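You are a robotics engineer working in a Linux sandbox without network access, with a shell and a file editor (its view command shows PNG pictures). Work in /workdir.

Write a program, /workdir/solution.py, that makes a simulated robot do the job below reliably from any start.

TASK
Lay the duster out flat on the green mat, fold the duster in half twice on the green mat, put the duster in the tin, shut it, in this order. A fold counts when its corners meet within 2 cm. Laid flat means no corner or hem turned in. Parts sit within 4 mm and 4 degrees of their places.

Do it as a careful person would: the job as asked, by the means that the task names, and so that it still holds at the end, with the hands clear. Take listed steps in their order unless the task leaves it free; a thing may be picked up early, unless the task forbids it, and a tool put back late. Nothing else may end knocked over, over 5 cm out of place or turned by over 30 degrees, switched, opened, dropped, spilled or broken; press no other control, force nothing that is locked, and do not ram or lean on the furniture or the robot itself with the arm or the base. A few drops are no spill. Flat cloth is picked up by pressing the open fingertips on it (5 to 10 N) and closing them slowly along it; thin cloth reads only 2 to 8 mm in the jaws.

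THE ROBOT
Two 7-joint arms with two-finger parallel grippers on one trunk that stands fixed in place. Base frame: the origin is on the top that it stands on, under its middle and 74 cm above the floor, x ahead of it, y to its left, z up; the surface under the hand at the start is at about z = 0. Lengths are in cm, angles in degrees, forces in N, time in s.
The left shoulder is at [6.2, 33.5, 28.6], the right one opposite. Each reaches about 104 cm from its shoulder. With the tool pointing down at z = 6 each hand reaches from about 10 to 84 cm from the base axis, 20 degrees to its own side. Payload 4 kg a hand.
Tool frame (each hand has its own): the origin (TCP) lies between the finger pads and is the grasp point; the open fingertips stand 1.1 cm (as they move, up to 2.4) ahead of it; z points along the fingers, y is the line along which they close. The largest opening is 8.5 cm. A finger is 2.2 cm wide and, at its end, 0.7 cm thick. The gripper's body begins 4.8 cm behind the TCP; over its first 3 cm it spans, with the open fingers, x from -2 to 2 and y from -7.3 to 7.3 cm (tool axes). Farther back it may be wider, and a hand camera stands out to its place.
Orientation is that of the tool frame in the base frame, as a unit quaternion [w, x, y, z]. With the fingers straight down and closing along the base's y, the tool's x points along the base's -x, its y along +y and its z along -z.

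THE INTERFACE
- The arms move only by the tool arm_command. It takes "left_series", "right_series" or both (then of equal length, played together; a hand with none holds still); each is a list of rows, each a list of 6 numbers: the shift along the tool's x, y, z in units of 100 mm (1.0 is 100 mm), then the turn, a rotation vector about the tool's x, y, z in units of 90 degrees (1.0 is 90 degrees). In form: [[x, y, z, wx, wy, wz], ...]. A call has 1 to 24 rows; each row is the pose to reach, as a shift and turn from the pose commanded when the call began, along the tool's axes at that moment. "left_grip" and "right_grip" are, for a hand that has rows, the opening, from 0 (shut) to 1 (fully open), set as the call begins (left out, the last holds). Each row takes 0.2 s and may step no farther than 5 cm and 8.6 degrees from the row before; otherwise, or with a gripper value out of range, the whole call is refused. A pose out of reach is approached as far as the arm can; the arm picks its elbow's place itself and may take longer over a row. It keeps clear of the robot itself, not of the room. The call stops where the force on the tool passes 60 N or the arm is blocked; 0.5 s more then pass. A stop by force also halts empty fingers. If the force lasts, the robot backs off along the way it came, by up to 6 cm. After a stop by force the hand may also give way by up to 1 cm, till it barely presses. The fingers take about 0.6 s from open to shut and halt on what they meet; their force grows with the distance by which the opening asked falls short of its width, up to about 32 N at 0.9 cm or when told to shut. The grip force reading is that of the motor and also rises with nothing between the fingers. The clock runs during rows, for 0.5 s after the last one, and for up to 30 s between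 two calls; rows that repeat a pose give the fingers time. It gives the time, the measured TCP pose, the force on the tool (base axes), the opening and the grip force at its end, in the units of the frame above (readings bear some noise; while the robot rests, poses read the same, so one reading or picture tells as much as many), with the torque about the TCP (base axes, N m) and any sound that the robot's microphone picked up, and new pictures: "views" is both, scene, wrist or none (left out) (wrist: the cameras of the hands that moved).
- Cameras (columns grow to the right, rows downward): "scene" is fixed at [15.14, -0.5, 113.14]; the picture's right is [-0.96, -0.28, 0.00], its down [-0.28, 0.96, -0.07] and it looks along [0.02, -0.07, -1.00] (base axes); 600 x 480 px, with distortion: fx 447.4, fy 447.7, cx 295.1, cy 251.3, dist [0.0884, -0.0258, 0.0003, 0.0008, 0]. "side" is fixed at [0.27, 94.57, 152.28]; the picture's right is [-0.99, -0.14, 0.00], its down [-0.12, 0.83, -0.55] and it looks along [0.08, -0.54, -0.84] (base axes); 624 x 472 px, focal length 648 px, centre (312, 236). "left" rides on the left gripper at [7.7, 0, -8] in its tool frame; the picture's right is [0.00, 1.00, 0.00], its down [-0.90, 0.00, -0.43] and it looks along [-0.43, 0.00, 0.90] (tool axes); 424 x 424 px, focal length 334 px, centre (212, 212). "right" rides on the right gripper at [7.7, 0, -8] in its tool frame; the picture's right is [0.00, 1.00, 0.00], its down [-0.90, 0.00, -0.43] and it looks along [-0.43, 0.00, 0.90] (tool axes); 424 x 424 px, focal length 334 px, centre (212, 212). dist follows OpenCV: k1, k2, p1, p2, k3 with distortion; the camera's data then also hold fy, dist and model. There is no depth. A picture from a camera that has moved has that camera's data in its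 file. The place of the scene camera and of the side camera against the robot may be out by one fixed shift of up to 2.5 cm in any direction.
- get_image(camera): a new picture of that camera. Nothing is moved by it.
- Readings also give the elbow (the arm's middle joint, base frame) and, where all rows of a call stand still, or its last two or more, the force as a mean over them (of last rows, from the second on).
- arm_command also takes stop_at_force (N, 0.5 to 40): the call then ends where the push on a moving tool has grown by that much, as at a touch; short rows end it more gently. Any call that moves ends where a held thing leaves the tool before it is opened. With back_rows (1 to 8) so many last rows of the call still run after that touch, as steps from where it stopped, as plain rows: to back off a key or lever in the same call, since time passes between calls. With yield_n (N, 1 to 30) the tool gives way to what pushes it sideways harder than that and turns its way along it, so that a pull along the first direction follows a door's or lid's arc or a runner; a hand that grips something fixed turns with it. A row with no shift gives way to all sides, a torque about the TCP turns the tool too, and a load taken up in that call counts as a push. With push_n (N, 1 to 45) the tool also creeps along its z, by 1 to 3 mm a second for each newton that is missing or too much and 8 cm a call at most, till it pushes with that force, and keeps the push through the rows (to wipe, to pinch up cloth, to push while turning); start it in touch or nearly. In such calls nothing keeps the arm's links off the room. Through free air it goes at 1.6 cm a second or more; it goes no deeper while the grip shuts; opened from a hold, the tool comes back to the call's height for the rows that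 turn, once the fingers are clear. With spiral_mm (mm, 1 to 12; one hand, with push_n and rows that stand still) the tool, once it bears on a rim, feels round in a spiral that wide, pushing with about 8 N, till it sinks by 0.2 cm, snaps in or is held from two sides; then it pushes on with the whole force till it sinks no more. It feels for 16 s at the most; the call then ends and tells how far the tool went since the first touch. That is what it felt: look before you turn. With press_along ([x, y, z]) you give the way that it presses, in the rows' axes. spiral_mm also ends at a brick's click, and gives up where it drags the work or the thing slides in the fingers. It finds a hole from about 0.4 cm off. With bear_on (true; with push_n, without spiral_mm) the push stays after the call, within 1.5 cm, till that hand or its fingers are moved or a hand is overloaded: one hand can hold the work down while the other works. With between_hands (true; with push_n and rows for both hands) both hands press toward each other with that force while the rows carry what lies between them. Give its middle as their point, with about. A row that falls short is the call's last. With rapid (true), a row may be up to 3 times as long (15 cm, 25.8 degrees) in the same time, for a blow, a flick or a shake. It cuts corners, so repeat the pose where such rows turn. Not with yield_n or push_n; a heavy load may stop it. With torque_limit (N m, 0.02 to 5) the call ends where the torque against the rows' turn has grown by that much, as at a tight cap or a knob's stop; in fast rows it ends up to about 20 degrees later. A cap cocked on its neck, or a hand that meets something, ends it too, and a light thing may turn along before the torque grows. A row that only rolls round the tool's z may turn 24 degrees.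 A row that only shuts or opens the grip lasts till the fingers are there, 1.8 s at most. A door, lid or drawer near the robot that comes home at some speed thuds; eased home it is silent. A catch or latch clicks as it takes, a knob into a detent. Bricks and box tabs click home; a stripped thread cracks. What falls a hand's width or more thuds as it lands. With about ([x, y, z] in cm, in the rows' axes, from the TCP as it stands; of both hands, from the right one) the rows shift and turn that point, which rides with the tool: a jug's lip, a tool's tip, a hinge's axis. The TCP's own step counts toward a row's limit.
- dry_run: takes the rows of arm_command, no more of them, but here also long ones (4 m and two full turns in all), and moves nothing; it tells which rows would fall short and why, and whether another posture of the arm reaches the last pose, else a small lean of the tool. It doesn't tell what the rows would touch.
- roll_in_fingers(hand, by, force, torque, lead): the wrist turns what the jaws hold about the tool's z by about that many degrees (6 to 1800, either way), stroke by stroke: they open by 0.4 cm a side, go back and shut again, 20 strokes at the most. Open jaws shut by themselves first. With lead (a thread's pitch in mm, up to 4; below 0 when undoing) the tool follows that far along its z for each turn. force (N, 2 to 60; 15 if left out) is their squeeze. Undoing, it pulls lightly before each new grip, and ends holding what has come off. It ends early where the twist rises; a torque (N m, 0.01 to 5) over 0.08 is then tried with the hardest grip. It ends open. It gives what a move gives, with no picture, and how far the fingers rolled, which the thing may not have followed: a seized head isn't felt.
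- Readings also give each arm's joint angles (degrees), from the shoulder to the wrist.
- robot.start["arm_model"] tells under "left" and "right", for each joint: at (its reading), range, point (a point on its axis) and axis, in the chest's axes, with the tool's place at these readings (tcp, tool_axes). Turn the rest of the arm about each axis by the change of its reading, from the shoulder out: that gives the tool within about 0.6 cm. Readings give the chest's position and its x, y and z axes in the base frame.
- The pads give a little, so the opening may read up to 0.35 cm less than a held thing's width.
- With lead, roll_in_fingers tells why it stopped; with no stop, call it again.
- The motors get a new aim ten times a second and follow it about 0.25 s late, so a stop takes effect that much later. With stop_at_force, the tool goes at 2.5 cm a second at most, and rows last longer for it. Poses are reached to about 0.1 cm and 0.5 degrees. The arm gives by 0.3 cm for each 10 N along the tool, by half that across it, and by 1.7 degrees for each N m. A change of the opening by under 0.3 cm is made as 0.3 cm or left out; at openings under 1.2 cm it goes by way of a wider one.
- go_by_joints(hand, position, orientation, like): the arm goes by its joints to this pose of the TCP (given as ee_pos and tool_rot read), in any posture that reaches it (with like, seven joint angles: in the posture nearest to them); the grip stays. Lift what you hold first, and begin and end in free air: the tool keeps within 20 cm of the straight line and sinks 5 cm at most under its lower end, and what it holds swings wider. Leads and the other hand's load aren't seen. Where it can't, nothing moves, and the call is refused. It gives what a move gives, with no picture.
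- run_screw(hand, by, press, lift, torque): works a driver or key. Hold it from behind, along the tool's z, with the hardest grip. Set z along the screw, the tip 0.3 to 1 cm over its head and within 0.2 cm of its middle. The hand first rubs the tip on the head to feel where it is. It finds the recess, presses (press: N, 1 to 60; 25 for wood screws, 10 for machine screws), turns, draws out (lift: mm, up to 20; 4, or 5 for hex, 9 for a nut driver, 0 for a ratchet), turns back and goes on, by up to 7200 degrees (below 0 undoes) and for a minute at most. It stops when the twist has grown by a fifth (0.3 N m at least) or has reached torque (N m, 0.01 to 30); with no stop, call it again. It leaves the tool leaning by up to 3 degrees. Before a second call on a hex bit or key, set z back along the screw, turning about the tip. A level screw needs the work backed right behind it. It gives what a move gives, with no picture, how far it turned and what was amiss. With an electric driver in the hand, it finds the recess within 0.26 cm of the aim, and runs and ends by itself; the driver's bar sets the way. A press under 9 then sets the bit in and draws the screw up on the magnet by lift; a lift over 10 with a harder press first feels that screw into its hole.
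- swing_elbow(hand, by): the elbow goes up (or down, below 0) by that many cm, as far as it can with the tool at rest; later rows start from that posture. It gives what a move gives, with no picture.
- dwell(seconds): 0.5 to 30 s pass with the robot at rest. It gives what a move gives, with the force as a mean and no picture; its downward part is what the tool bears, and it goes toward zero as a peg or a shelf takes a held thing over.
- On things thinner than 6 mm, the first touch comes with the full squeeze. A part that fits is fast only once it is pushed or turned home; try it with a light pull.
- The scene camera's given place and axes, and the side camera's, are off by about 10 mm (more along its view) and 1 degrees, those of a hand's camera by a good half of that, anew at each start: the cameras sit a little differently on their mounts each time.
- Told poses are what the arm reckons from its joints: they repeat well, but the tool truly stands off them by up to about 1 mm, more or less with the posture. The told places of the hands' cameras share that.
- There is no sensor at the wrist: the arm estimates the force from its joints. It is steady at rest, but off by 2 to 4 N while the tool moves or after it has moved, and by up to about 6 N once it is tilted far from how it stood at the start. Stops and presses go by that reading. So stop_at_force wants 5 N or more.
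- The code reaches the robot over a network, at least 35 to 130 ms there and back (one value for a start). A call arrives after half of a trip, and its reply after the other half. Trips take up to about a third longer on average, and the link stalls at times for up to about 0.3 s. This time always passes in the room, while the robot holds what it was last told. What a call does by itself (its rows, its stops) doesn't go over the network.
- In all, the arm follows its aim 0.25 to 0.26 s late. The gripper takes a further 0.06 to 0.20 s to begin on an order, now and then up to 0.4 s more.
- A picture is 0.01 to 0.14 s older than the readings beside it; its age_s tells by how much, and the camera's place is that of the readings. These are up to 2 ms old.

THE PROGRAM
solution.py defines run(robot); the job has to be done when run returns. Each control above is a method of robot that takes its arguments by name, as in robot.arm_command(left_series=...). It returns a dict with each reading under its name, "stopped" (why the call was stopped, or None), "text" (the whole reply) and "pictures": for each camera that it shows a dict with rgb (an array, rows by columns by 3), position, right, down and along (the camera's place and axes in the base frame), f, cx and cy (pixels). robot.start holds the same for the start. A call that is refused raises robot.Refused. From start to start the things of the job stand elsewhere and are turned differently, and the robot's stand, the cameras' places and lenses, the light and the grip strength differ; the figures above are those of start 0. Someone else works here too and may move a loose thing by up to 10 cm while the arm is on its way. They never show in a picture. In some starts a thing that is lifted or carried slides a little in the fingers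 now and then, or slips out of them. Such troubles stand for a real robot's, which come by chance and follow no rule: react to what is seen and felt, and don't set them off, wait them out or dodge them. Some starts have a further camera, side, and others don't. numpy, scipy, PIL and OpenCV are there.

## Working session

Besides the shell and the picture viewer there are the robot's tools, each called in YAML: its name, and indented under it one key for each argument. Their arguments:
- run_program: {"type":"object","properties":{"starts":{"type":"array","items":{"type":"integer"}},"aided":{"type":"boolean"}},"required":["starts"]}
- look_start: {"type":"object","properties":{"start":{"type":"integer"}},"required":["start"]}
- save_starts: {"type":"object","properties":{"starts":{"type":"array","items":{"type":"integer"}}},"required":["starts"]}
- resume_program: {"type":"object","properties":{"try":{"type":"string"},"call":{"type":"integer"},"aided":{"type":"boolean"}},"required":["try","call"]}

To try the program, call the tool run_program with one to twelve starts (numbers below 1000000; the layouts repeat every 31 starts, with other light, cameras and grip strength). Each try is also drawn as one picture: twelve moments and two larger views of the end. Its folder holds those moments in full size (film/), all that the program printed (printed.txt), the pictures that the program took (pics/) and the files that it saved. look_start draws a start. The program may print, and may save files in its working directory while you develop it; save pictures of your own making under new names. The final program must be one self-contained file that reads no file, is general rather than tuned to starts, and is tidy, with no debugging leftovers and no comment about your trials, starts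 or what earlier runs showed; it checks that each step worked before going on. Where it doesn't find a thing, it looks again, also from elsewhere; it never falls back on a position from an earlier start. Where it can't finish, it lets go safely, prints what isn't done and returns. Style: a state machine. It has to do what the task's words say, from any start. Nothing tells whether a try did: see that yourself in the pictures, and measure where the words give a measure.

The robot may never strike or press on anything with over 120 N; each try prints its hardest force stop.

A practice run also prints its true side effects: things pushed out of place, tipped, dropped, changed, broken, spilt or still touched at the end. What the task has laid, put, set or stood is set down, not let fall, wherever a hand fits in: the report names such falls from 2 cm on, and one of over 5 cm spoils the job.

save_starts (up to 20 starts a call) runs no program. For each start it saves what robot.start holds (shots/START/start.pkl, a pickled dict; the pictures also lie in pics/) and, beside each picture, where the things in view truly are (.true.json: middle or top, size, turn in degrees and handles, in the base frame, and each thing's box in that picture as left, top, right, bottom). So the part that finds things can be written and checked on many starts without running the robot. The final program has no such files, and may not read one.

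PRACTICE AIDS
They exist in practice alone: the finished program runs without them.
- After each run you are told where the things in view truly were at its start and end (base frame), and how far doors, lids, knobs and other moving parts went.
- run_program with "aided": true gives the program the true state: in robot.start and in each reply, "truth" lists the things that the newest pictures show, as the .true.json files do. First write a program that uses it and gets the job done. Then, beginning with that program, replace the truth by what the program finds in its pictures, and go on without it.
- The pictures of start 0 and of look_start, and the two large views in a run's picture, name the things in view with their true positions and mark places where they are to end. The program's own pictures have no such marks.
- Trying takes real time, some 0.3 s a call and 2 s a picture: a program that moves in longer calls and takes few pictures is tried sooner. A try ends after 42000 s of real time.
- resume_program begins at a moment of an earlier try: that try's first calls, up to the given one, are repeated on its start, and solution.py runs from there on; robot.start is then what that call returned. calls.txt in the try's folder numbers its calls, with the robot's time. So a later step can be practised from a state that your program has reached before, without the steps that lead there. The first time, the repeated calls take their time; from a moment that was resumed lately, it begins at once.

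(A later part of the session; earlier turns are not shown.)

```bash
cd /workdir; cat dev/hands.py dev/flat.py dev/fold.py
```

```text
# ---------------------------------------------------------------- taking hold of cloth

# How far in from the edge the fingers stand, their opening and push, by how much the ridge that they gather is
# turned from the inward direction, how far along that ridge they are set off, and the width that they read with
# all layers between them. Two fingers on the cloth gather its top layer alone; a finger beside it gathers all.
Pinch = namedtuple("Pinch", "depth opening push askew aside layers", defaults=[0, 0.0, 0.0])
ON_TOP = Pinch(3.0, 3.6, 7.5)
AT_HEM = Pinch(2.0, 3.6, 7.5)
AT_CORNER = Pinch(1.7, 4.0, 7.0, 45, 1.7)
AT_STRIP = Pinch(1.4, 4.4, 9.0, 90, 0.0, 0.4)
AT_PACKET = Pinch(2.2, 6.2, 10.0, 90, 0.0, 0.9)
PRESSING = Pinch(4.0, 0.6, 5.0)
LEANS = np.array([pose((0, 0), 0, 0, lean, toward) for lean in (12, 26) for toward in range(0, 360, 45)] + [0 * UP])


class Hands:
    """The ways in which a hand takes, carries and lets go of cloth."""

    def __init__(self, arms, eyes, scene):
        self.arms, self.eyes, self.scene = arms, eyes, scene
        self.wary = True

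    def options(self, hand, tip, pinch, later=()):
        """Poses with both fingertips level for a pinch at a tip, the best first, and their costs.

        later holds the (place, turn) pairs that the hand is to go on to.
        """
        axis = tip.inward + pinch.askew
        spot = tip.place + pinch.depth * unit(tip.inward) + pinch.aside * unit(axis)
        twists = (0, -10, 10) if pinch.aside or pinch.layers else (0, -12, 12, -24, 24)
        side, twist, lean = np.array(list(product((0, 180), twists, range(-22, 33, 6)))).T
        heights = 0.3 + self.scene.support(spot) + 1.1 * np.sin(np.radians(abs(lean)))
        poses = unwound(hand, [pose(spot, z, axis + s + t, l, axis + t) for z, s, t, l in zip(heights, side, twist, lean)])
        room = np.minimum(room_for(hand, poses, self.arms.boxes), room_for(hand, poses + 9 * UP, self.arms.boxes) + 1)
        cost = (twist / 24)**2 + (lean / 14)**2 + (pinch.aside > 0) * (np.minimum(lean, 0) / 6)**2
        cost = cost + 2 * np.maximum(1.5 - room, 0)**2
        for (xy, turn), yaw in product(later, np.unique(poses[:, 3])):
            ends = pose(xy, 2.5, yaw + turn) + LEANS
            cramped = max(2 - room_for(hand, ends, self.arms.boxes).max(), 0)
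            cost[poses[:, 3] == yaw] += (roll_excess(hand, xy, yaw + turn) / 8)**2 + cramped**2 / 2
        return poses[cost.argsort()], np.sort(cost)

    def nearer_hand(self, tip, pinch, later, rather):
        """The hand that can best work alone at a tip, its pose there and the cost of that."""
        best = {hand: [column[0] for column in self.options(hand, tip, pinch, later)] for hand in HANDS}
        hand = min(HANDS, key=lambda h: best[h][1] + 2 * (h != rather))
        return hand, *best[hand]

    def hover(self, hand, p, opening):
        """Takes the hand over pose p, with its camera nearly above the fingertips' place, and looks."""
        over = np.array([p + pose(-back * unit(p[3]), 11, 0) for back in (5, 2.5, 0)])
        room = room_for(hand, over, self.arms.boxes, self.arms.balls(OTHER[hand]))
        self.arms.travel(hand, over[np.minimum(room, 1.5).argmax()], grip={hand: opening})
        return Outline([self.eyes.snap(hand, close=True)], p[:2], 9)

    def compare(self, close, outline):
        """Gives a step up if the duster has been moved since it was planned, but not twice running."""
        self.wary = not (self.wary and close.differs(outline))
        if not self.wary:
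            raise Trouble("the duster is not where it was")

    def take(self, hand, p, tip, pinch, outline):
        """Looks again at a tip of the outline and pinches the cloth there."""
        for attempt in range(3):
            close = self.hover(hand, p, pinch.opening)
            again = close.tip_near(tip.place, 2.5) if tip.quality > 0 else None
            if again is not None:
                p = p + pose(again.place - tip.place, 0, 0)
                tip = again
            elif attempt == 0 and not self.arms.holds(OTHER[hand]):
                self.compare(close, outline)
            deeper = p + pose(0.3 * attempt * unit(tip.inward), 0, 0)
            held = self.arms.pinch(hand, deeper, pinch.opening, pinch.push + attempt, tip.inward if pinch.layers else None)
            if held and (self.arms.width(hand) > pinch.layers or attempt == 2):
                return
            self.arms.hold([hand], 2, grip={hand: pinch.opening})
            self.arms.move({hand: [p + UP, p + pose(-2 * unit(tip.inward), 1, 0), p + 6 * UP]}, step=1.5)
        raise Trouble("the duster does not come into the fingers")

    def carry(self, routes, step=2.5, **options):
        """Moves hands that hold the duster, and makes sure that they still do."""
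        arrived = self.arms.glide(routes, fixed_end=False, step=step, **options)
        if not all(self.arms.holds(hand) for hand in routes):
            raise Trouble("the duster slipped out of the fingers")
        if not arrived:
            raise Trouble("the hands were stopped on their way")

    def lift(self, *hands):
        self.arms.glide({hand: self.arms.where(hand) + 10 * UP for hand in hands}, fixed_end=False)


class Pair:
    """Both hands holding the duster, on a line that runs from the right hand to the left."""

    def __init__(self, hands, tips, pinches, later):
        """Plans the grips; later holds, by hand, the (place, turn) pairs that it is to go on to."""
        self.hands, self.arms, self.tips, self.pinches = hands, hands.arms, tips, pinches
        self.along = nearest(heading(tips["left"].place - tips["right"].place), 45)
        (lefts, left_cost), (rights, right_cost) = (hands.options(h, tips[h], pinches[h], later[h]) for h in HANDS)
        i, k, apart = np.indices((10, 10, 3)).reshape(3, -1) * [[1], [1], [12]]
        leaning = rights[k] + np.outer(apart, pose((0, 0), 0, 0, 1, self.along + 180))
        gaps = [ball_gap(arm_balls("left", lefts[i] + z * UP), arm_balls("right", leaning)) for z in (0, 9)]
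        cramped = np.maximum(1.5 - np.min(gaps + [room_for("right", leaning, self.arms.boxes) + 1], axis=0), 0)
        cost = left_cost[i] + right_cost[k] + 2 * cramped**2 + (apart / 16)**2
        best = cost.argmin()
        self.cost, self.apart, self.poses = cost[best], apart[best], {"left": lefts[i[best]], "right": rights[k[best]]}

    def take(self, outline):
        arms = self.arms
        self.hands.scene.park("left")
        self.hands.take("right", self.poses["right"], self.tips["right"], self.pinches["right"], outline)
        self.hands.carry({"right": arms.where("right") + pose((0, 0), 0.4, 0, self.apart, self.along + 180)})
        self.hands.take("left", self.poses["left"], self.tips["left"], self.pinches["left"], outline)
        left, right = (arms.where(hand) for hand in HANDS)
        self.middle, self.span = (left + right)[:2] / 2, dist(left[:2], right[:2])
        self.along = nearest(heading((left - right)[:2]), self.along)
        self.yaws = {"left": left[3] - self.along, "right": right[3] - self.along}
        self.apart = np.clip(1.5 * (20 - self.span), 0, 16)

    def routes(self, stops):
        """Poses for stops of (middle, height, heading of the line, lean to its left)."""
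        return {hand: [pose(middle + side * self.span / 2 * unit(along), z, along + self.yaws[hand], lean, along + 90)
                       + pose((0, 0), 0, 0, side * self.apart, along) for middle, z, along, lean in stops]
                for hand, side in (("left", 1), ("right", -1))}

    def go(self, stops, **options):
        self.hands.carry(self.routes(stops), **options)
        self.middle, _, self.along, _ = stops[-1]

    def stretch(self, most):
        """Draws the hands apart till the cloth between them is taut."""
        goal = self.arms.where("left") + pose((most - self.span) * unit(self.along), 0, 0)
        self.arms.move({"left": goal}, step=0.35, stop_at_force=5)
        self.span = dist(*(self.arms.where(hand)[:2] for hand in HANDS))
        self.apart = np.clip(1.5 * (20 - self.span), 0, 16)

    def release(self, ahead=0.0):
        """Opens the fingers a little, strokes the freed edge down to the line's left and lifts the hands."""
        self.arms.hold(HANDS, 3, grip=dict.fromkeys(HANDS, 2.3))
        if ahead:
            way = unit(self.along + 90)
            self.arms.glide({hand: [self.arms.where(hand) * (1 - UP) + pose(d * way, z, 0) for d, z in ((1.5, 1.0), (ahead, 0.7))]
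                             for hand in HANDS}, fixed_end=False, step=1.2)
        self.hands.lift(*HANDS)


# ---------------------------------------------------------------- laying flat

POSTS = (((6, 33), 4.7), ((0, 0), 5.4), ((6, -33), 4.7))
# The edge that the fingers hold ends so far ahead of them.
FLOP = 4.5
# Distance before the end and height of the hands on their way down; the lower hem first skims the table.
LAY_PATH = ((32, 30), (31, 24.8), (26, 23.2), (21, 20), (15, 15), (8, 9), (2.5, 4.2), (0, 2.0))
# Places against the mat's middle, each with the height at which hanging cloth passes it.
DRAG_PATH = (((6, -22), 38), ((9, -10), 25), ((15, 1), 13), ((16.7, 15), 4.5))


def spare(sheet, mat):
    """How far (cm) a sheet lies inside the mat and off the robot's feet."""
    feet = [sheet.outside(np.array(centre)) - radius for centre, radius in POSTS]
    return min(0.5 - mat.outside(sheet.corners()).max(), *feet)


def resting_place(sheet, mat):
    """The place on the mat that has room for a sheet and takes the least turning."""
    def cost(v):
        room = min(spare(Rect(v[:2], v[2], sheet.size), mat), 1.5)
        return ((v[2] - sheet.yaw) / 40)**2 + dist(v[:2], sheet.centre) / 200 - room

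    starts = [np.r_[mat.centre, sheet.yaw + turn] for turn in (-30, 0, 30)]
    fits = [minimize(cost, v, method="Nelder-Mead", options={"initial_simplex": v + np.eye(4, 3) * 3, "xatol": 0.05})
            for v in starts]
    v = min(fits, key=lambda fit: fit.fun).x
    return Rect(v[:2], v[2], sheet.size)


class Spreader:
    """Opens the duster and places it on the mat."""

    def __init__(self, hands):
        self.hands, self.arms, self.scene = hands, hands.arms, hands.scene

    def trail(self, hand, inward, hanging):
        """Draws the cloth that one hand holds over the mat, so that it trails behind and opens."""
        start = self.arms.where(hand)
        route, place, facing = [start + UP * max((38 if hanging else 4) - start[2], 0)], start[:2], inward
        for spot, z in DRAG_PATH[0 if hanging else 1:]:
            spot = self.scene.mat.at(*spot)
            facing = nearest(heading(place - spot) if len(route) > hanging else self.scene.mat.yaw - 105, facing)
            yaw = start[3] + facing - inward
            route.append(pose(spot, z if hanging else 4.5, yaw + roll_excess(hand, spot, yaw)))
            place = spot
        self.hands.carry({hand: route + [route[-1] + pose(3.5 * unit(facing), -3.3, 0)]})
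        self.arms.hold([hand], 2, grip={hand: 3.0})
        self.hands.lift(hand)

    def drag(self, outline, attempt):
        """Takes the duster by one point and trails it: flat where it lies before the mat, else hanging."""
        mat, tin = self.scene.mat, self.scene.tin
        way = unit(mat.yaw + 75)
        tips = outline.tips + [outline.farthest(heading(way) + turn) for turn in (0, -90, 180, 90)]
        hanging = attempt > 1 or (outline.centre - mat.centre) @ way > -15 or tin.outside(outline.rim).min() < 0.5
        if tin.outside(outline.centre) < 0:
            tips = [Tip(tin.centre - ON_TOP.depth * unit(tin.yaw), tin.yaw, 0)]
            self.scene.mind(self.scene.lid)
        plans = []
        for tip in tips:
            later = [(mat.at(*DRAG_PATH[-1][0]), nearest(mat.yaw - 97 - tip.inward, 0))]
            hand, p, cost = self.hands.nearer_hand(tip, ON_TOP, later, "left")
            plans.append((cost - 3 * tip.quality - (0 if hanging else tip.place @ way), hand, p, tip))
        plans.sort(key=lambda plan: plan[0])
        _, hand, p, tip = plans[attempt % 2 if hanging and len(plans) > 1 else 0]
        self.scene.park(OTHER[hand])
        self.hands.take(hand, p, tip, ON_TOP, outline)
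        self.trail(hand, tip.inward, hanging)
        self.scene.mind(tin, self.scene.lid)
        self.scene.duster = mat.at(11, -2)

    def plan_lay(self, outline, gentle, skip):
        """A pair of tips to lift the duster by: the best but for skip, or None if there is none."""
        tips = outline.tips + [outline.farthest(direction) for direction in range(0, 360, 45)]
        lines = []
        for right, left in product(tips, repeat=2):
            line = left.place - right.place
            along, length = nearest(heading(line), 45), np.linalg.norm(line)
            if 12 < length < SIDE + 2 and -55 < along < 130:
                side = np.sign(cross(line, outline.centre - right.place))
                askew = nearest(np.array([right.inward - side * 45, left.inward - side * 135]), along) - along
                merit = (right.quality + 0.1) * (left.quality + 0.1) * np.exp(-askew @ askew / 60**2)
                lines.append((merit * min(length / SIDE, 1)**2 * (1 if side > 0 else 0.3), along, {"left": left, "right": right}))
        plans = []
        for merit, along, tips in sorted(lines, key=lambda line: -line[0])[:8]:
            pinches, later, sheet = {}, {}, self.laying_place()
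            for hand, side in zip(HANDS, (1, -1)):
                off = nearest(along + 90 + side * 90 - tips[hand].inward, 0)
                square = tips[hand].quality > 0.3 and 15 < abs(off) < 85 and not gentle
                pinches[hand] = AT_CORNER._replace(askew=45 * np.sign(off)) if square else ON_TOP._replace(askew=off)
                later[hand] = [(sheet.at(side * (12.8 - pinches[hand].aside), SIDE / 2), sheet.yaw - along + off - pinches[hand].askew)]
            pair = Pair(self.hands, tips, pinches, later)
            if pair.cost < 14:
                plans.append((merit * np.exp(-pair.cost / 8), pair))
        return sorted(plans, key=lambda plan: -plan[0])[skip % len(plans)][1] if plans else None

    def laying_place(self):
        """Where both hands have room to lay the duster down: over the mat's far edge."""
        return Rect(self.scene.mat.at(8, -3.5), self.scene.mat.yaw + 14, SIDE)

    def lay(self, outline, pair):
        """Lifts the duster by two tips till it hangs, stretches it and trails it down."""
        sheet, along = self.laying_place(), pair.along
        pair.take(outline)
        taut = SIDE - 0.8 - sum(pinch.aside for pinch in pair.pinches.values())
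        pair.span = min(pair.span, taut - 4)
        pair.go([(pair.middle, 5, pair.along, 0)])
        for hand in HANDS:
            pair.yaws[hand] += nearest(along - pair.tips[hand].inward - pair.pinches[hand].askew, 0, 180) + pair.along - along
        stops = [(sheet.at(0, SIDE / 2 - FLOP - before), z, sheet.yaw, 0) for before, z in LAY_PATH]
        pair.go([(pair.middle, 20, pair.along, 0), (sheet.at(2, -12), 34, sheet.yaw, 0)])
        pair.stretch(taut)
        pair.go(stops[:1])
        pair.go(stops[1:], step=1.8)
        pair.release(5.0)
        self.scene.duster = sheet.centre

    def tug(self, outline, tip, shift, turn=0.0, curl=0.0):
        """Slides a tip along under the pressing fingertips, then strokes outward over what curls up there."""
        arms, end = self.arms, tip.place + shift + PRESSING.depth * unit(tip.inward + turn)
        hand, p, _ = self.hands.nearer_hand(tip, PRESSING, [(end, turn)], "right")
        self.scene.park(OTHER[hand])
        self.hands.compare(self.hands.hover(hand, p, PRESSING.opening), outline)
        push = arms.bear_on(hand, p, PRESSING.opening, PRESSING.push) + PRESSING.push
        rows = arms.steer({hand: turned(arms.where(hand), end, turn)}, fixed_end=False)
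        arms.press(hand, arms.trace(rows, 1.5, 6)[hand], push)
        if curl:
            raised = arms.where(hand) + 0.75 * UP
            stroke = arms.trace({hand: [raised, raised - pose((PRESSING.depth + curl) * unit(tip.inward), 0, 0)]}, 0.9)
            arms.play({hand: stroke[hand][:1 + np.cumprod(arms.margin(stroke)[1:] > 0.8).sum()]})
        self.hands.lift(hand)
        self.scene.duster = outline.centre + shift / 2

    def smooth(self, outline, sheet, tips, skip):
        """Draws the duster out where it falls shortest, at a corner or at the middle of a side."""
        tips = tips + [Tip(outline.rim_toward(outline.centre, way), way + 180, 0) for way in sheet.yaw + np.arange(0, 360, 90)]
        short = np.repeat([DIAGONAL, SIDE], 4) / 2 - [dist(tip.place, outline.centre) for tip in tips]
        across = short + short[[2, 3, 0, 1, 6, 7, 4, 5]]
        costs = [self.hands.nearer_hand(tip, PRESSING, (), "right")[2] / 4 + 0.3 * unit(tip.inward)[1] for tip in tips]
        k = np.argsort(costs - across - short / 2)[skip % len(tips)]
        self.tug(outline, tips[k], -across[k] * unit(tips[k].inward), curl=np.clip(across[k], 0.5, 3))

    def place(self, outline, sheet, tips):
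        """Slides the flat duster wholly onto the mat, by the corner that has the longest way out."""
        goal = resting_place(sheet, self.scene.mat)
        shifts = goal.corners() - [tip.place for tip in tips]
        k = np.argmin([shift @ unit(tip.inward) - np.linalg.norm(shift) / 2 for shift, tip in zip(shifts, tips)])
        self.tug(outline, tips[k], shifts[k], goal.yaw - sheet.yaw)


# ---------------------------------------------------------------- folding

# Distance before the end, height and lean of the hands while they lay the hanging halves down.
DRAPE_PATH = ((19, 15, 15), (18, 12.3, 15), (14, 11, 15), (7, 5.5, 20), (0, 1.0, 25))
# Where the hands end that, against the mat's middle.
DRAPE_END = np.array([14.3, -1.9])
# Share of the way, height and lean of the hand that takes one end of the strip over to the other.
FLIP_PATH = ((0.08, 3.5, -7), (0.3, 8, -3), (0.52, 10.3, 3), (0.78, 8.3, 17), (0.94, 4.8, 31), (1, 2.3, 35))
# Distance, height and lean of the open hand that then strokes the end down.
FLIP_STROKE = ((1.5, 1.6, 21), (3, 1.2, 7), (6, 1.1, 0))
FLIP_FLOP = 4.8


def fold_sheet(hands, outline, tips):
    """Lifts the duster along its middle line, turns it by a quarter and lays the hanging halves down together."""
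    mat = hands.scene.mat
    corners = np.array([tip.place for tip in tips])
    near, *_, far = sorted((corners + np.roll(corners, 1, 0)) / 2, key=lambda middle: middle @ unit(mat.yaw))
    along = heading(far - near)
    near, far = (outline.rim_toward((near + far) / 2, along + turn) for turn in (180, 0))
    later = {hand: [(mat.at(*DRAPE_END + [0, side * SIDE / 2]), mat.yaw + 90 - along)] for hand, side in zip(HANDS, (1, -1))}
    pair = Pair(hands, {"right": Tip(near, along, 0), "left": Tip(far, along + 180, 0)}, dict.fromkeys(HANDS, AT_HEM), later)
    pair.take(outline)
    pair.go([(pair.middle, 15, pair.along, 0), (mat.at(*DRAPE_END - [9, 0]), 15, mat.yaw + 50, -5)])
    pair.go([(mat.at(*DRAPE_END - [before, 0]), z, mat.yaw + 90, -lean) for before, z, lean in DRAPE_PATH], step=2.0)
    pair.release()
    hands.scene.duster = mat.at(*DRAPE_END - [5, 0])


def fold_strip(hands, outline, strip):
    """Takes the left end of the once folded duster over onto its right end."""
    arms, way = hands.arms, nearest(strip.yaw, 0, 180) - 90
    tip = Tip(outline.rim_toward(strip.centre, way + 180), way, 0)
    end = outline.rim_toward(strip.centre, way) - FLIP_FLOP * unit(way)
    hand, p, _ = hands.nearer_hand(tip, AT_STRIP, [(end, 0)], "left")
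    hands.scene.park(OTHER[hand])
    hands.take(hand, p, tip, AT_STRIP, outline)
    p = arms.where(hand)
    hands.carry({hand: [pose(p[:2] + share * (end - p[:2]), z, p[3], lean, way) for share, z, lean in FLIP_PATH]}, step=1.5)
    arms.hold([hand], 3, grip={hand: 2.6})
    arms.glide({hand: [pose(end + d * unit(way), z, p[3], lean, way) for d, z, lean in FLIP_STROKE]}, fixed_end=False, step=1.2)
    hands.lift(hand)
    hands.scene.duster = strip.centre + SIDE / 4 * unit(way)
```

```bash
cd /workdir; cat dev/tin.py dev/main.py dev/x3.py dev/spy.py
```

```text
# ---------------------------------------------------------------- the tin

# Distance before the end, height and lean of the hand while it draws the hanging packet in over the tin's rim.
STOW_PATH = ((14.5, 17, 0), (14, 11.5, 0), (8, 9, 0), (3, 5.5, -6), (0, 3, -14), (0, 1.6, -16))
KNOB_GRIP = 1.7
SEATED = 4.3


def free_place(tin, home, lid, zones):
    """The place nearest to home where the tin is out of some zones, and how much better it is than its own."""
    def overlap(box, other):
        return max(1 - min(other.outside(box.rim()).min(), box.outside(other.corners()).min()), 0)

    def cost(box):
        between = Rect((box.centre + tin.centre) / 2, (box.yaw + tin.yaw) / 2, TIN_SIDE)
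        return (dist(box.centre, home.centre) + abs(box.yaw - yaw) / 6
                + 12 * sum(overlap(box, zone) for zone in zones)
                + 200 * (sum(overlap(box, solid) for solid in (lid, *ROOM[:2])) + overlap(between, lid)))

    yaw = nearest(home.yaw, tin.yaw, 90)
    shifts = product(range(-6, 25, 2), range(-26, 9, 2), (0, nearest(zones[0].yaw - yaw, 0, 90)))
    best = min((Rect(home.centre + [x, y], yaw + turn, TIN_SIDE, TIN_HEIGHT) for x, y, turn in shifts), key=cost)
    return best, cost(tin) - cost(best)


def move_tin(arms, scene, goal):
    """Takes the tin by a wall and sets it down at goal."""
    hand, tin = "right", scene.tin
    turn, reach = goal.yaw - tin.yaw, (TIN_SIDE - TIN_WALL) / 2
    out = tin.yaw + np.repeat([0, 90, 180, 270], 2)
    poses = unwound(hand, [pose(tin.centre + reach * unit(a), 2.2, a + side) for a, side in zip(out, [90, -90] * 4)])
    ends = np.array([turned(p, goal.centre + reach * unit(a + turn), turn) for a, p in zip(out, poses)])
    room = np.minimum(room_for(hand, poses, ROOM), room_for(hand, ends, ROOM))
    best = (np.minimum(room, 5) - abs(poses[:, 3] - arms.where(hand)[3]) / 200).argmax()
    p, end = poses[best], ends[best]
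    arms.travel(hand, p + 5 * UP, grip={hand: 3.6})
    if arms.move({hand: p}, step=1.0, stop_at_force=8):
        arms.hold([hand], 2, grip={hand: 0})
    if arms.holds(hand):
        arms.move({hand: [p + 1.2 * UP, end + 1.2 * UP]}, step=1.5, turn=5)
        arms.touch(hand, arms.where(hand) - 1.6 * UP, 6)
        tin.centre, tin.yaw = goal.centre + (arms.where(hand) - end)[:2], goal.yaw
    arms.hold([hand], 2, grip={hand: 3.0})
    arms.move({hand: arms.where(hand) + 9 * UP})


def stow_packet(hands, outline, packet):
    """Lifts the folded duster by the middle of its open end and draws it into the tin."""
    scene, arms, tin = hands.scene, hands.arms, hands.scene.tin
    tip, plans = Tip(outline.rim_toward(packet.centre, packet.yaw), packet.yaw + 180, 0), []
    gathered = AT_PACKET.depth + AT_PACKET.opening / 2
    last = FOLDED / 2 - gathered + 0.7
    for way in nearest(tin.yaw + np.arange(0, 360, 90), packet.yaw):
        end = tin.centre + last * unit(way)
        hand, p, cost = hands.nearer_hand(tip, AT_PACKET, [(end, way - packet.yaw)], "right")
        route = [pose(end - before * unit(way), z, p[3] + way - packet.yaw, lean, way) for before, z, lean in STOW_PATH]
        plans.append((cost + ((way - packet.yaw) / 120)**2 + max(3 - room_for(hand, route, ROOM).min(), 0), way, hand, p))
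    _, way, hand, p = min(plans, key=lambda plan: plan[0])
    scene.park(OTHER[hand])
    hands.take(hand, p, tip, AT_PACKET, outline)
    p = arms.where(hand)
    hands.carry({hand: [pose(p[:2] + back * unit(tip.inward), z, p[3]) for back, z in ((1, 5), (3, 11), (3, 19))]})
    scene.mind(scene.lid)
    scene.duster = tin.centre
    for _ in range(3):
        way, aim = nearest(tin.yaw, way, 90), tin.centre
        hands.carry({hand: pose(aim - 4 * unit(way), 19, p[3] + way - packet.yaw)})
        if scene.follow(tin, [hands.eyes.snap(hand)]) > 0.2 and dist(tin.centre, aim) < 2:
            break
    way = nearest(tin.yaw, way, 90)
    end, yaw = tin.centre + last * unit(way), p[3] + way - packet.yaw
    route = [pose(end - before * unit(way), z, yaw, lean, way) for before, z, lean in STOW_PATH]
    hands.carry({hand: route[:2]})
    hands.carry({hand: route[2:]}, step=1.2, stop_at_force=12)
    arms.move({hand: [arms.where(hand) + pose(1.2 * unit(way), 0.3, 0)] * 3}, grip={hand: arms.width(hand) + 2.4})
    hands.lift(hand)
    scene.mind(tin, scene.lid)


def lies_in_tin(sight, tin):
    """Whether the duster is seen inside the tin, with nothing of it on or over the rim."""
    chart = Chart([sight], "yellow", tin.centre, 16, 0.15, z=TIN_HEIGHT, blue_hides=False)
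    depth = tin.outside(chart.xy[chart.mask])
    inside, over = ((depth < -TIN_WALL).sum() * chart.cell**2, (depth > -TIN_WALL / 2).sum() * chart.cell**2)
    return inside > 80 and over < 0.6


def put_lid_on(arms, scene):
    """Takes the lid by its knob and presses it onto the tin; True if it went home."""
    tin, lid = scene.tin, scene.lid
    turn = nearest(tin.yaw - lid.yaw, 0, 90)
    yaws, leans = np.array(list(product(range(0, 360, 15), range(-20, 21, 5)))).T
    heights = lid.top - LID_HEIGHT + KNOB_GRIP + 1.1 * np.sin(np.radians(abs(leans)))
    plans = []
    for hand in HANDS:
        poses = unwound(hand, [pose(lid.centre, z, yaw, lean, yaw) for z, yaw, lean in zip(heights, yaws, leans)])
        ends = np.array([turned(p, tin.centre, turn) for p in poses]) + SEATED * UP
        room = np.min([room_for(hand, q, ROOM) for q in (poses, (poses + ends) / 2, ends)], axis=0)
        cost = (2 * np.maximum(2 - room, 0)**2 + (leans / 10)**2 + 3 * (hand == "left")
                + abs(poses[:, 3] - arms.where(hand)[3]) / 200)
        plans.append((cost.min(), hand, poses[cost.argmin()]))
    _, hand, p = min(plans, key=lambda plan: plan[0])
    scene.park(OTHER[hand])
    arms.travel(hand, p + 4 * UP, grip={hand: 5.0})
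    if not arms.touch(hand, p, 6):
        arms.hold([hand], 2, grip={hand: 0})
    home = False
    if arms.holds(hand) and arms.width(hand) > 2:
        p = arms.where(hand)
        seat = turned(p, tin.centre, turn) + (SEATED + LID_HEIGHT - lid.top) * UP
        home = seat_lid(arms, hand, p, seat)
        lid.centre, lid.yaw, lid.top = (tin.centre, tin.yaw, SEATED + LID_HEIGHT) if home else (lid.centre, lid.yaw, lid.top)
    arms.hold([hand], 2, grip={hand: 5.0})
    arms.move({hand: arms.where(hand) + 8 * UP})
    return home


def seat_lid(arms, hand, start, seat):
    """Carries the held lid to its seat and presses it home; if it does not go in, takes it back."""
    over, lifted = seat + 1.8 * UP, start + UP * (seat[2] + 1.8 - start[2])
    carried = arms.move({hand: [lifted, over]}, step=2.5, turn=5)
    zero = np.clip(arms.force(hand)[2], -4, 4)
    if carried and arms.touch(hand, seat - 0.9 * UP, 6) and abs(arms.where(hand)[2] - seat[2]) < 0.25:
        arms.press(hand, [arms.where(hand)] * 3, zero + 10)
        return True
    if arms.holds(hand) and arms.move({hand: [arms.where(hand) + 1.5 * UP, lifted, start + UP]}, step=2.5, turn=5):
        arms.touch(hand, start - 0.9 * UP, 6)
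    return False


# ---------------------------------------------------------------- the job

MOST_STEPS = 48
FOLDED = SIDE / 2 + 0.2
LEFT_TO_DO = {"find_things": 0, "make_room": 0, "spread": 0, "fold_once": 1, "fold_twice": 1, "check_folds": 1,
              "put_back": 2, "stow": 2, "check_tin": 2, "shut": 3}
STEPS = ("laying the duster flat on the mat", "folding it twice", "putting it in the tin", "shutting the tin")


class Job:
    """The state machine. Each state looks whether the step before it has worked, acts, and names the next."""

    def __init__(self, robot):
        self.robot, self.arms = robot, Arms(robot)
        self.eyes = Eyes(robot, self.arms)
        self.scene = Scene(self.arms, self.eyes)
        self.hands = Hands(self.arms, self.eyes, self.scene)
        self.spreader = Spreader(self.hands)
        self.tin_moves = self.drags = self.lays = self.tugs = self.idle = self.troubles = 0
        self.least_flaw = np.inf
        self.flat = self.tin_home = None

    def run(self):
        state = "find_things"
        for _ in range(MOST_STEPS):
            try:
                if state != "find_things" and self.scene.tin is None:
                    self.scene.find_boxes()
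                state, self.troubles = getattr(self, state)(), 0
            except (Trouble, self.robot.Refused) as trouble:
                print(f"{state}: {trouble}")
                self.troubles += 1
                self.let_go()
                state = "spread" if state == "fold_once" else state
            if state == "done":
                return
        print("Not done:", ", ".join(STEPS[LEFT_TO_DO[state]:]))

    def let_go(self):
        """Sets down whatever the hands still hold and takes them clear."""
        arms = self.arms
        try:
            for hand in HANDS:
                if not arms.holds(hand):
                    arms.hold([hand], 1, grip={hand: max(arms.width(hand), 2.5)})
                    if arms.where(hand)[2] < 8:
                        self.hands.lift(hand)
            holding = [hand for hand in HANDS if arms.holds(hand)]
            if len(holding) == 1 and arms.where(holding[0])[2] > 8 and arms.width(holding[0]) < 2:
                self.scene.park(OTHER[holding[0]])
                self.spreader.trail(holding[0], self.scene.mat.yaw - 105, hanging=True)
            elif holding:
                arms.move({hand: arms.where(hand) * (1 - UP) + 1.5 * UP for hand in holding}, step=0.5, stop_at_force=5)
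                arms.hold(holding, 2, grip={hand: arms.width(hand) + 2.2 for hand in holding})
                self.hands.lift(*holding)
        except (Trouble, self.robot.Refused):
            arms.hold(HANDS, 2, grip=dict.fromkeys(HANDS, 4.0))
        self.scene.mind(*(box for box in (self.scene.tin, self.scene.lid) if box))

    def start_over(self):
        self.least_flaw, self.tugs, self.lays = np.inf, 0, self.lays + 2
        return "make_room"

    def shift_tin(self, zones, worth):
        """Moves the tin out of some zones, as near its own place as they allow; False if it may stay."""
        scene = self.scene
        scene.measure(scene.tin)
        self.tin_home = self.tin_home or Rect(scene.tin.centre, scene.tin.yaw, TIN_SIDE)
        goal, gain = free_place(scene.tin, self.tin_home, scene.lid, zones)
        self.tin_moves = self.tin_moves + 1 if gain > worth and self.tin_moves < 3 else 0
        if self.tin_moves:
            move_tin(self.arms, scene, goal)
        return self.tin_moves > 0

    def find_things(self):
        self.arms.set_posture("right", PARK["right"])
        self.scene.find_mat()
        self.scene.find_boxes()
        return "make_room"

    def make_room(self):
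        mat = self.scene.mat
        zones = [Rect(mat.at(5, -2), mat.yaw, mat.size + [10, 12]), Rect(mat.at(0, -30), mat.yaw, (28, 24))]
        return "make_room" if self.shift_tin(zones, 12) else "spread"

    def spread(self):
        spreader, mat, outline = self.spreader, self.scene.mat, self.scene.find_duster()
        sheet = outline.fit((SIDE, SIDE))
        tips = outline.corner_tips(sheet)
        share, (slack, bulge) = outline.share(sheet), outline.flaws(tips)
        flaw = max(slack, 1.4 * bulge, 40 * (0.985 - share))
        self.idle = self.idle + 1 if flaw > self.least_flaw - 0.15 else 0
        self.least_flaw, self.tugs = min(flaw, self.least_flaw), self.tugs + 1
        placed = spare(sheet, mat) > -0.4 - 0.15 * self.tugs
        allowed = 3.2 if self.idle >= 2 else min(0.9 + 0.3 * (self.lays + self.tugs) + 0.6 * (not placed), 3.2)
        if flaw < allowed and placed:
            self.flat = outline, tips
            return "fold_once"
        if flaw < allowed and self.tugs < 12:
            self.least_flaw = np.inf
            spreader.place(outline, sheet, tips)
        elif flaw < 7.5 and bulge < 2.9 and self.idle < 2 and self.tugs < 10:
            spreader.smooth(outline, sheet, tips, self.idle)
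        else:
            self.least_flaw, self.tugs = np.inf, 0
            heaped = outline.centre[1] < mat.centre[1] - 22 or self.scene.tin.outside(outline.centre) < 0
            pair = None if heaped else spreader.plan_lay(outline, self.lays > 0 and share < 0.62, self.troubles)
            if pair:
                self.lays += 1
                spreader.lay(outline, pair)
            else:
                self.drags += 1
                spreader.drag(outline, self.drags - 1)
        return "spread"

    def fold_once(self):
        self.tugs = 0
        fold_sheet(self.hands, *self.flat)
        return "fold_twice"

    def folded_shape(self, outline, length):
        """The rectangle that the duster fills when folded to a length, or None where its corners do not meet."""
        shape = outline.fit((FOLDED, length))
        short, over = outline.misfit(shape)
        return shape if short < 2.2 and over < 1.5 else None

    def fold_twice(self):
        outline = self.scene.find_duster()
        strip = self.folded_shape(outline, SIDE)
        if strip is None or self.scene.mat.outside(strip.corners()).max() > 1.5:
            return self.start_over()
        fold_strip(self.hands, outline, strip)
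        return "check_folds"

    def check_folds(self):
        return "put_back" if self.folded_shape(self.scene.find_duster(), FOLDED) else self.start_over()

    def put_back(self):
        return "put_back" if self.shift_tin([Rect(self.scene.duster, self.scene.mat.yaw, FOLDED + 3)], 3) else "stow"

    def stow(self):
        outline = self.scene.find_duster()
        packet = self.folded_shape(outline, FOLDED)
        if packet is None:
            return self.start_over()
        stow_packet(self.hands, outline, packet.facing(self.scene.mat.yaw - 90))
        return "check_tin"

    def check_tin(self):
        sight = self.scene.measure(self.scene.tin)
        return "shut" if lies_in_tin(sight, self.scene.tin) else self.start_over()

    def shut(self):
        scene = self.scene
        scene.measure(scene.lid)
        if put_lid_on(self.arms, scene):
            scene.measure(scene.lid)
            if dist(scene.lid.centre, scene.tin.centre) < 1.0:
                return "done"
        return "check_tin"


def run(robot):
    Job(robot).run()

import os, sys, traceback, builtins
ROBOT=None; VIEWS=not os.environ.get('V')
def startno(): return int(os.getcwd().split('start')[-1])
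def note(*a): ROBOT.note(*a)
def print(*a): builtins.print(*a); note('PRINT',*a)
def fmt(v):
    if isinstance(v,Rect): return f'R({v.centre.round(2).tolist()} {v.yaw:.1f} {v.size.round(1).tolist()} t{v.top:.1f})'
    if isinstance(v,Tip): return f'Tip({v.place.round(1).tolist()} {v.inward:.0f} q{v.quality:.2f})'
    if isinstance(v,Outline): return f'Outline(a{v.area/784:.3f} open{v.open.mean() if len(v.open) else 0:.2f} {fmt(v.tips)})'
    if isinstance(v,Pair): return f'Pair(c{v.cost:.1f} along{v.along:.0f} {fmt(v.tips)} {fmt(v.poses)})'
    if isinstance(v,np.ndarray): return str(v.round(1).tolist())
    if isinstance(v,(list,tuple)): return '['+' '.join(fmt(x) for x in v)+']'
    if isinstance(v,dict): return '{'+' '.join(f'{k}:{fmt(x)}' for k,x in v.items())+'}'
    if isinstance(v,(float,np.floating)): return f'{v:.2f}'
    if isinstance(v,(str,int,bool,np.bool_,type(None))): return str(v)
    return '.'
def watch(owner,name,before=False):
    f=globals()[name] if owner is None else getattr(owner,name)
    def g(*a,**k):
        if before: note('>>',name,fmt([x for x in a if not isinstance(x,Outline)]))
        r=f(*a,**k)
        if not before: note('==',name,fmt([x for x in a if not isinstance(x,Outline)]),'->',fmt(r))
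        return r
    if owner is None: globals()[name]=g
    else: setattr(owner,name,staticmethod(g) if isinstance(owner.__dict__[name],staticmethod) else g)
_play=Arms.play
def play(self,rows,*a,**k):
    m=self.margin(rows)
    if len(m)>6 or m.min()<1: self.robot.note('  margin',m.min().round(1),'at',m.argmin(),'of',len(m),{h:np.round(r[-1]).tolist() for h,r in rows.items()})
    if m.min()<0.5 and os.environ.get('V'):
        for i in range(len(m)):
            if m[i]<0.5: builtins.print(self.robot.n+1,i,m[i].round(1),[(h[0],rows[h][i].round().astype(int).tolist(),float(clearance(h,rows[h][i],self.boxes).round(1)[0]),int(joint_margin(h,rows[h][i])[0])) for h in rows])
    if (len(rows)==2 or LIMIT.get('look') and self.holds(next(iter(rows)))) and not a and 'views' not in k and 'push_n' not in k and VIEWS: k['views']='both'
    return _play(self,rows,*a,**k)
Arms.play=play
def dump(job,state):
    sc=job.scene
    _pk.dump(dict(state=state,gains=job.eyes.gains,fixes=job.eyes.fixes,shut=job.arms.shut,duster=sc.duster,
        rects={k:getattr(sc,k) and vars(getattr(sc,k)) for k in('mat','tin','lid')},
        home=job.tin_home and vars(job.tin_home),job={k:v for k,v in vars(job).items() if isinstance(v,(int,bool))}),open(f'state{job.robot.n:03d}.pk','wb'))
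def load(job,path):
    d=_pk.load(open(path,'rb')); sc=job.scene
    job.eyes.gains,job.eyes.fixes,job.arms.shut,sc.duster=d['gains'],d['fixes'],d['shut'],d['duster']
    for k,v in d['rects'].items(): setattr(sc,k,v and Rect(**v))
    vars(job).update(d['job']); job.tin_home=d['home'] and Rect(**d['home']); sc.mind(sc.tin,sc.lid); dump(job,d['state']); return d['state']
class Enough(BaseException): pass
LIMIT=dict(t=900,real=4500)
def staged(name):
    f=getattr(Job,name)
    def g(self):
        if self.arms.reading['time']-self.robot.start['time']>LIMIT['t'] or _tm.time()-self.robot.t0>LIMIT['real']: raise Enough
        note('STATE',name,'after call',self.robot.n,'t',self.arms.reading['time']); dump(self,name)
        if os.environ.get('V'): builtins.print('STATE',name,self.robot.n,self.arms.reading['time'])
        return f(self)
    setattr(Job,name,g)
for _n in LEFT_TO_DO: staged(_n)
for _o,_n in ((Outline,'misfit'),(Outline,'flaws'),(Outline,'differs'),(Scene,'follow'),(Scene,'find_duster'),(Spreader,'plan_lay'),(Hands,'hover'),(Arms,'pinch'),(Arms,'tilt_onto_mat'),
              (None,'free_place'),(None,'lies_in_tin'),(None,'put_lid_on'),(None,'seat_lid'),(None,'resting_place')): watch(_o,_n)
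for _o,_n in ((Spreader,'drag'),(Spreader,'lay'),(Spreader,'tug'),(Spreader,'smooth'),(Spreader,'place'),(Spreader,'trail'),(Pair,'take'),(Pair,'stretch'),(Pair,'release'),(Hands,'take'),(None,'move_tin'),(Job,'let_go')): watch(_o,_n,True)
def begin(robot):
    global ROBOT
    ROBOT=Spy(robot); return Job(ROBOT)
def guarded(f,*a):
    try: f(*a)
    except Enough: print('ENOUGH')
    except Exception: print(traceback.format_exc())
def run(robot): guarded(begin(robot).run)


import pickle as _pk, time as _tm
class Spy:
    def __init__(s,r):
        s._r=r; s.start=r.start; s.Refused=r.Refused; s.n=0; s.t0=_tm.time(); s.f=open('log.txt','w'); s.truth={}; s._keep(r.start)
    def note(s,*a): s.f.write(' '.join(map(str,a))+'\n'); s.f.flush()
    def _keep(s,r):
        for t in r.get('truth',[]) or []: s.truth[t['name']]=t if 'centre' in t else s.truth.get(t['name'],t)
        if r.get('pictures'):
            d=dict(r); d['pictures']={c:dict(p,rgb=cv2.imencode('.png',p['rgb'])[1]) for c,p in r['pictures'].items()}
            _pk.dump(d,open(f'r{s.n:03d}.pkl','wb'))
            for t in r.get('truth',[]) or []:
                if t['name'][:3]=='tin' and 'centre' in t: s.note('    B',t['name'],t['centre'],t['yaw'],t['tilt'])
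                if t['name']=='duster': s.note('    T',t['own_corners'],'top',t['top_z'],'open',t['lies_open'],{k:v for k,v in t.items() if k not in('name','own_corners','top_z','lies_open','corners','box','centre')} or '')
    def __getattr__(s,name):
        def f(**k):
            s.n+=1
            try: r=getattr(s._r,name)(**k)
            except s.Refused as e: s.note(s.n,name,'REFUSED',e); raise
            o={a:b for a,b in k.items() if not a.endswith('series') and a not in('press_along','orientation','like') and b!='none'}
            s.note(s.n,name[:4],f"t={r.get('time')} real={_tm.time()-s.t0:.0f}",o,(r.get('stopped') or '')[:110], r['text'][:300] if name=='dry_run' else [l for l in r['text'].split('\n') if 'reach' in l or not l.startswith(('time','left','right','chest')) and 'stopped' not in l] or '')
            for h in HANDS:
                if (h+'_series' in k or k.get('hand')==h) and h+'_ee_pos' in r:
                    s.note('   ',h[0],r[h+'_ee_pos'],'F',r[h+'_wrist_force'],*(('M',r[h+'_wrist_torque']) if 'push_n' in k else ()),'w',r[h+'_grip_width'],r[h+'_finger_force'],'q',[round(x) for x in r[h+'_joint angles']],'e',[round(x) for x in r[h+'_elbow']])
            s._keep(r)
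            return r
        return f
```

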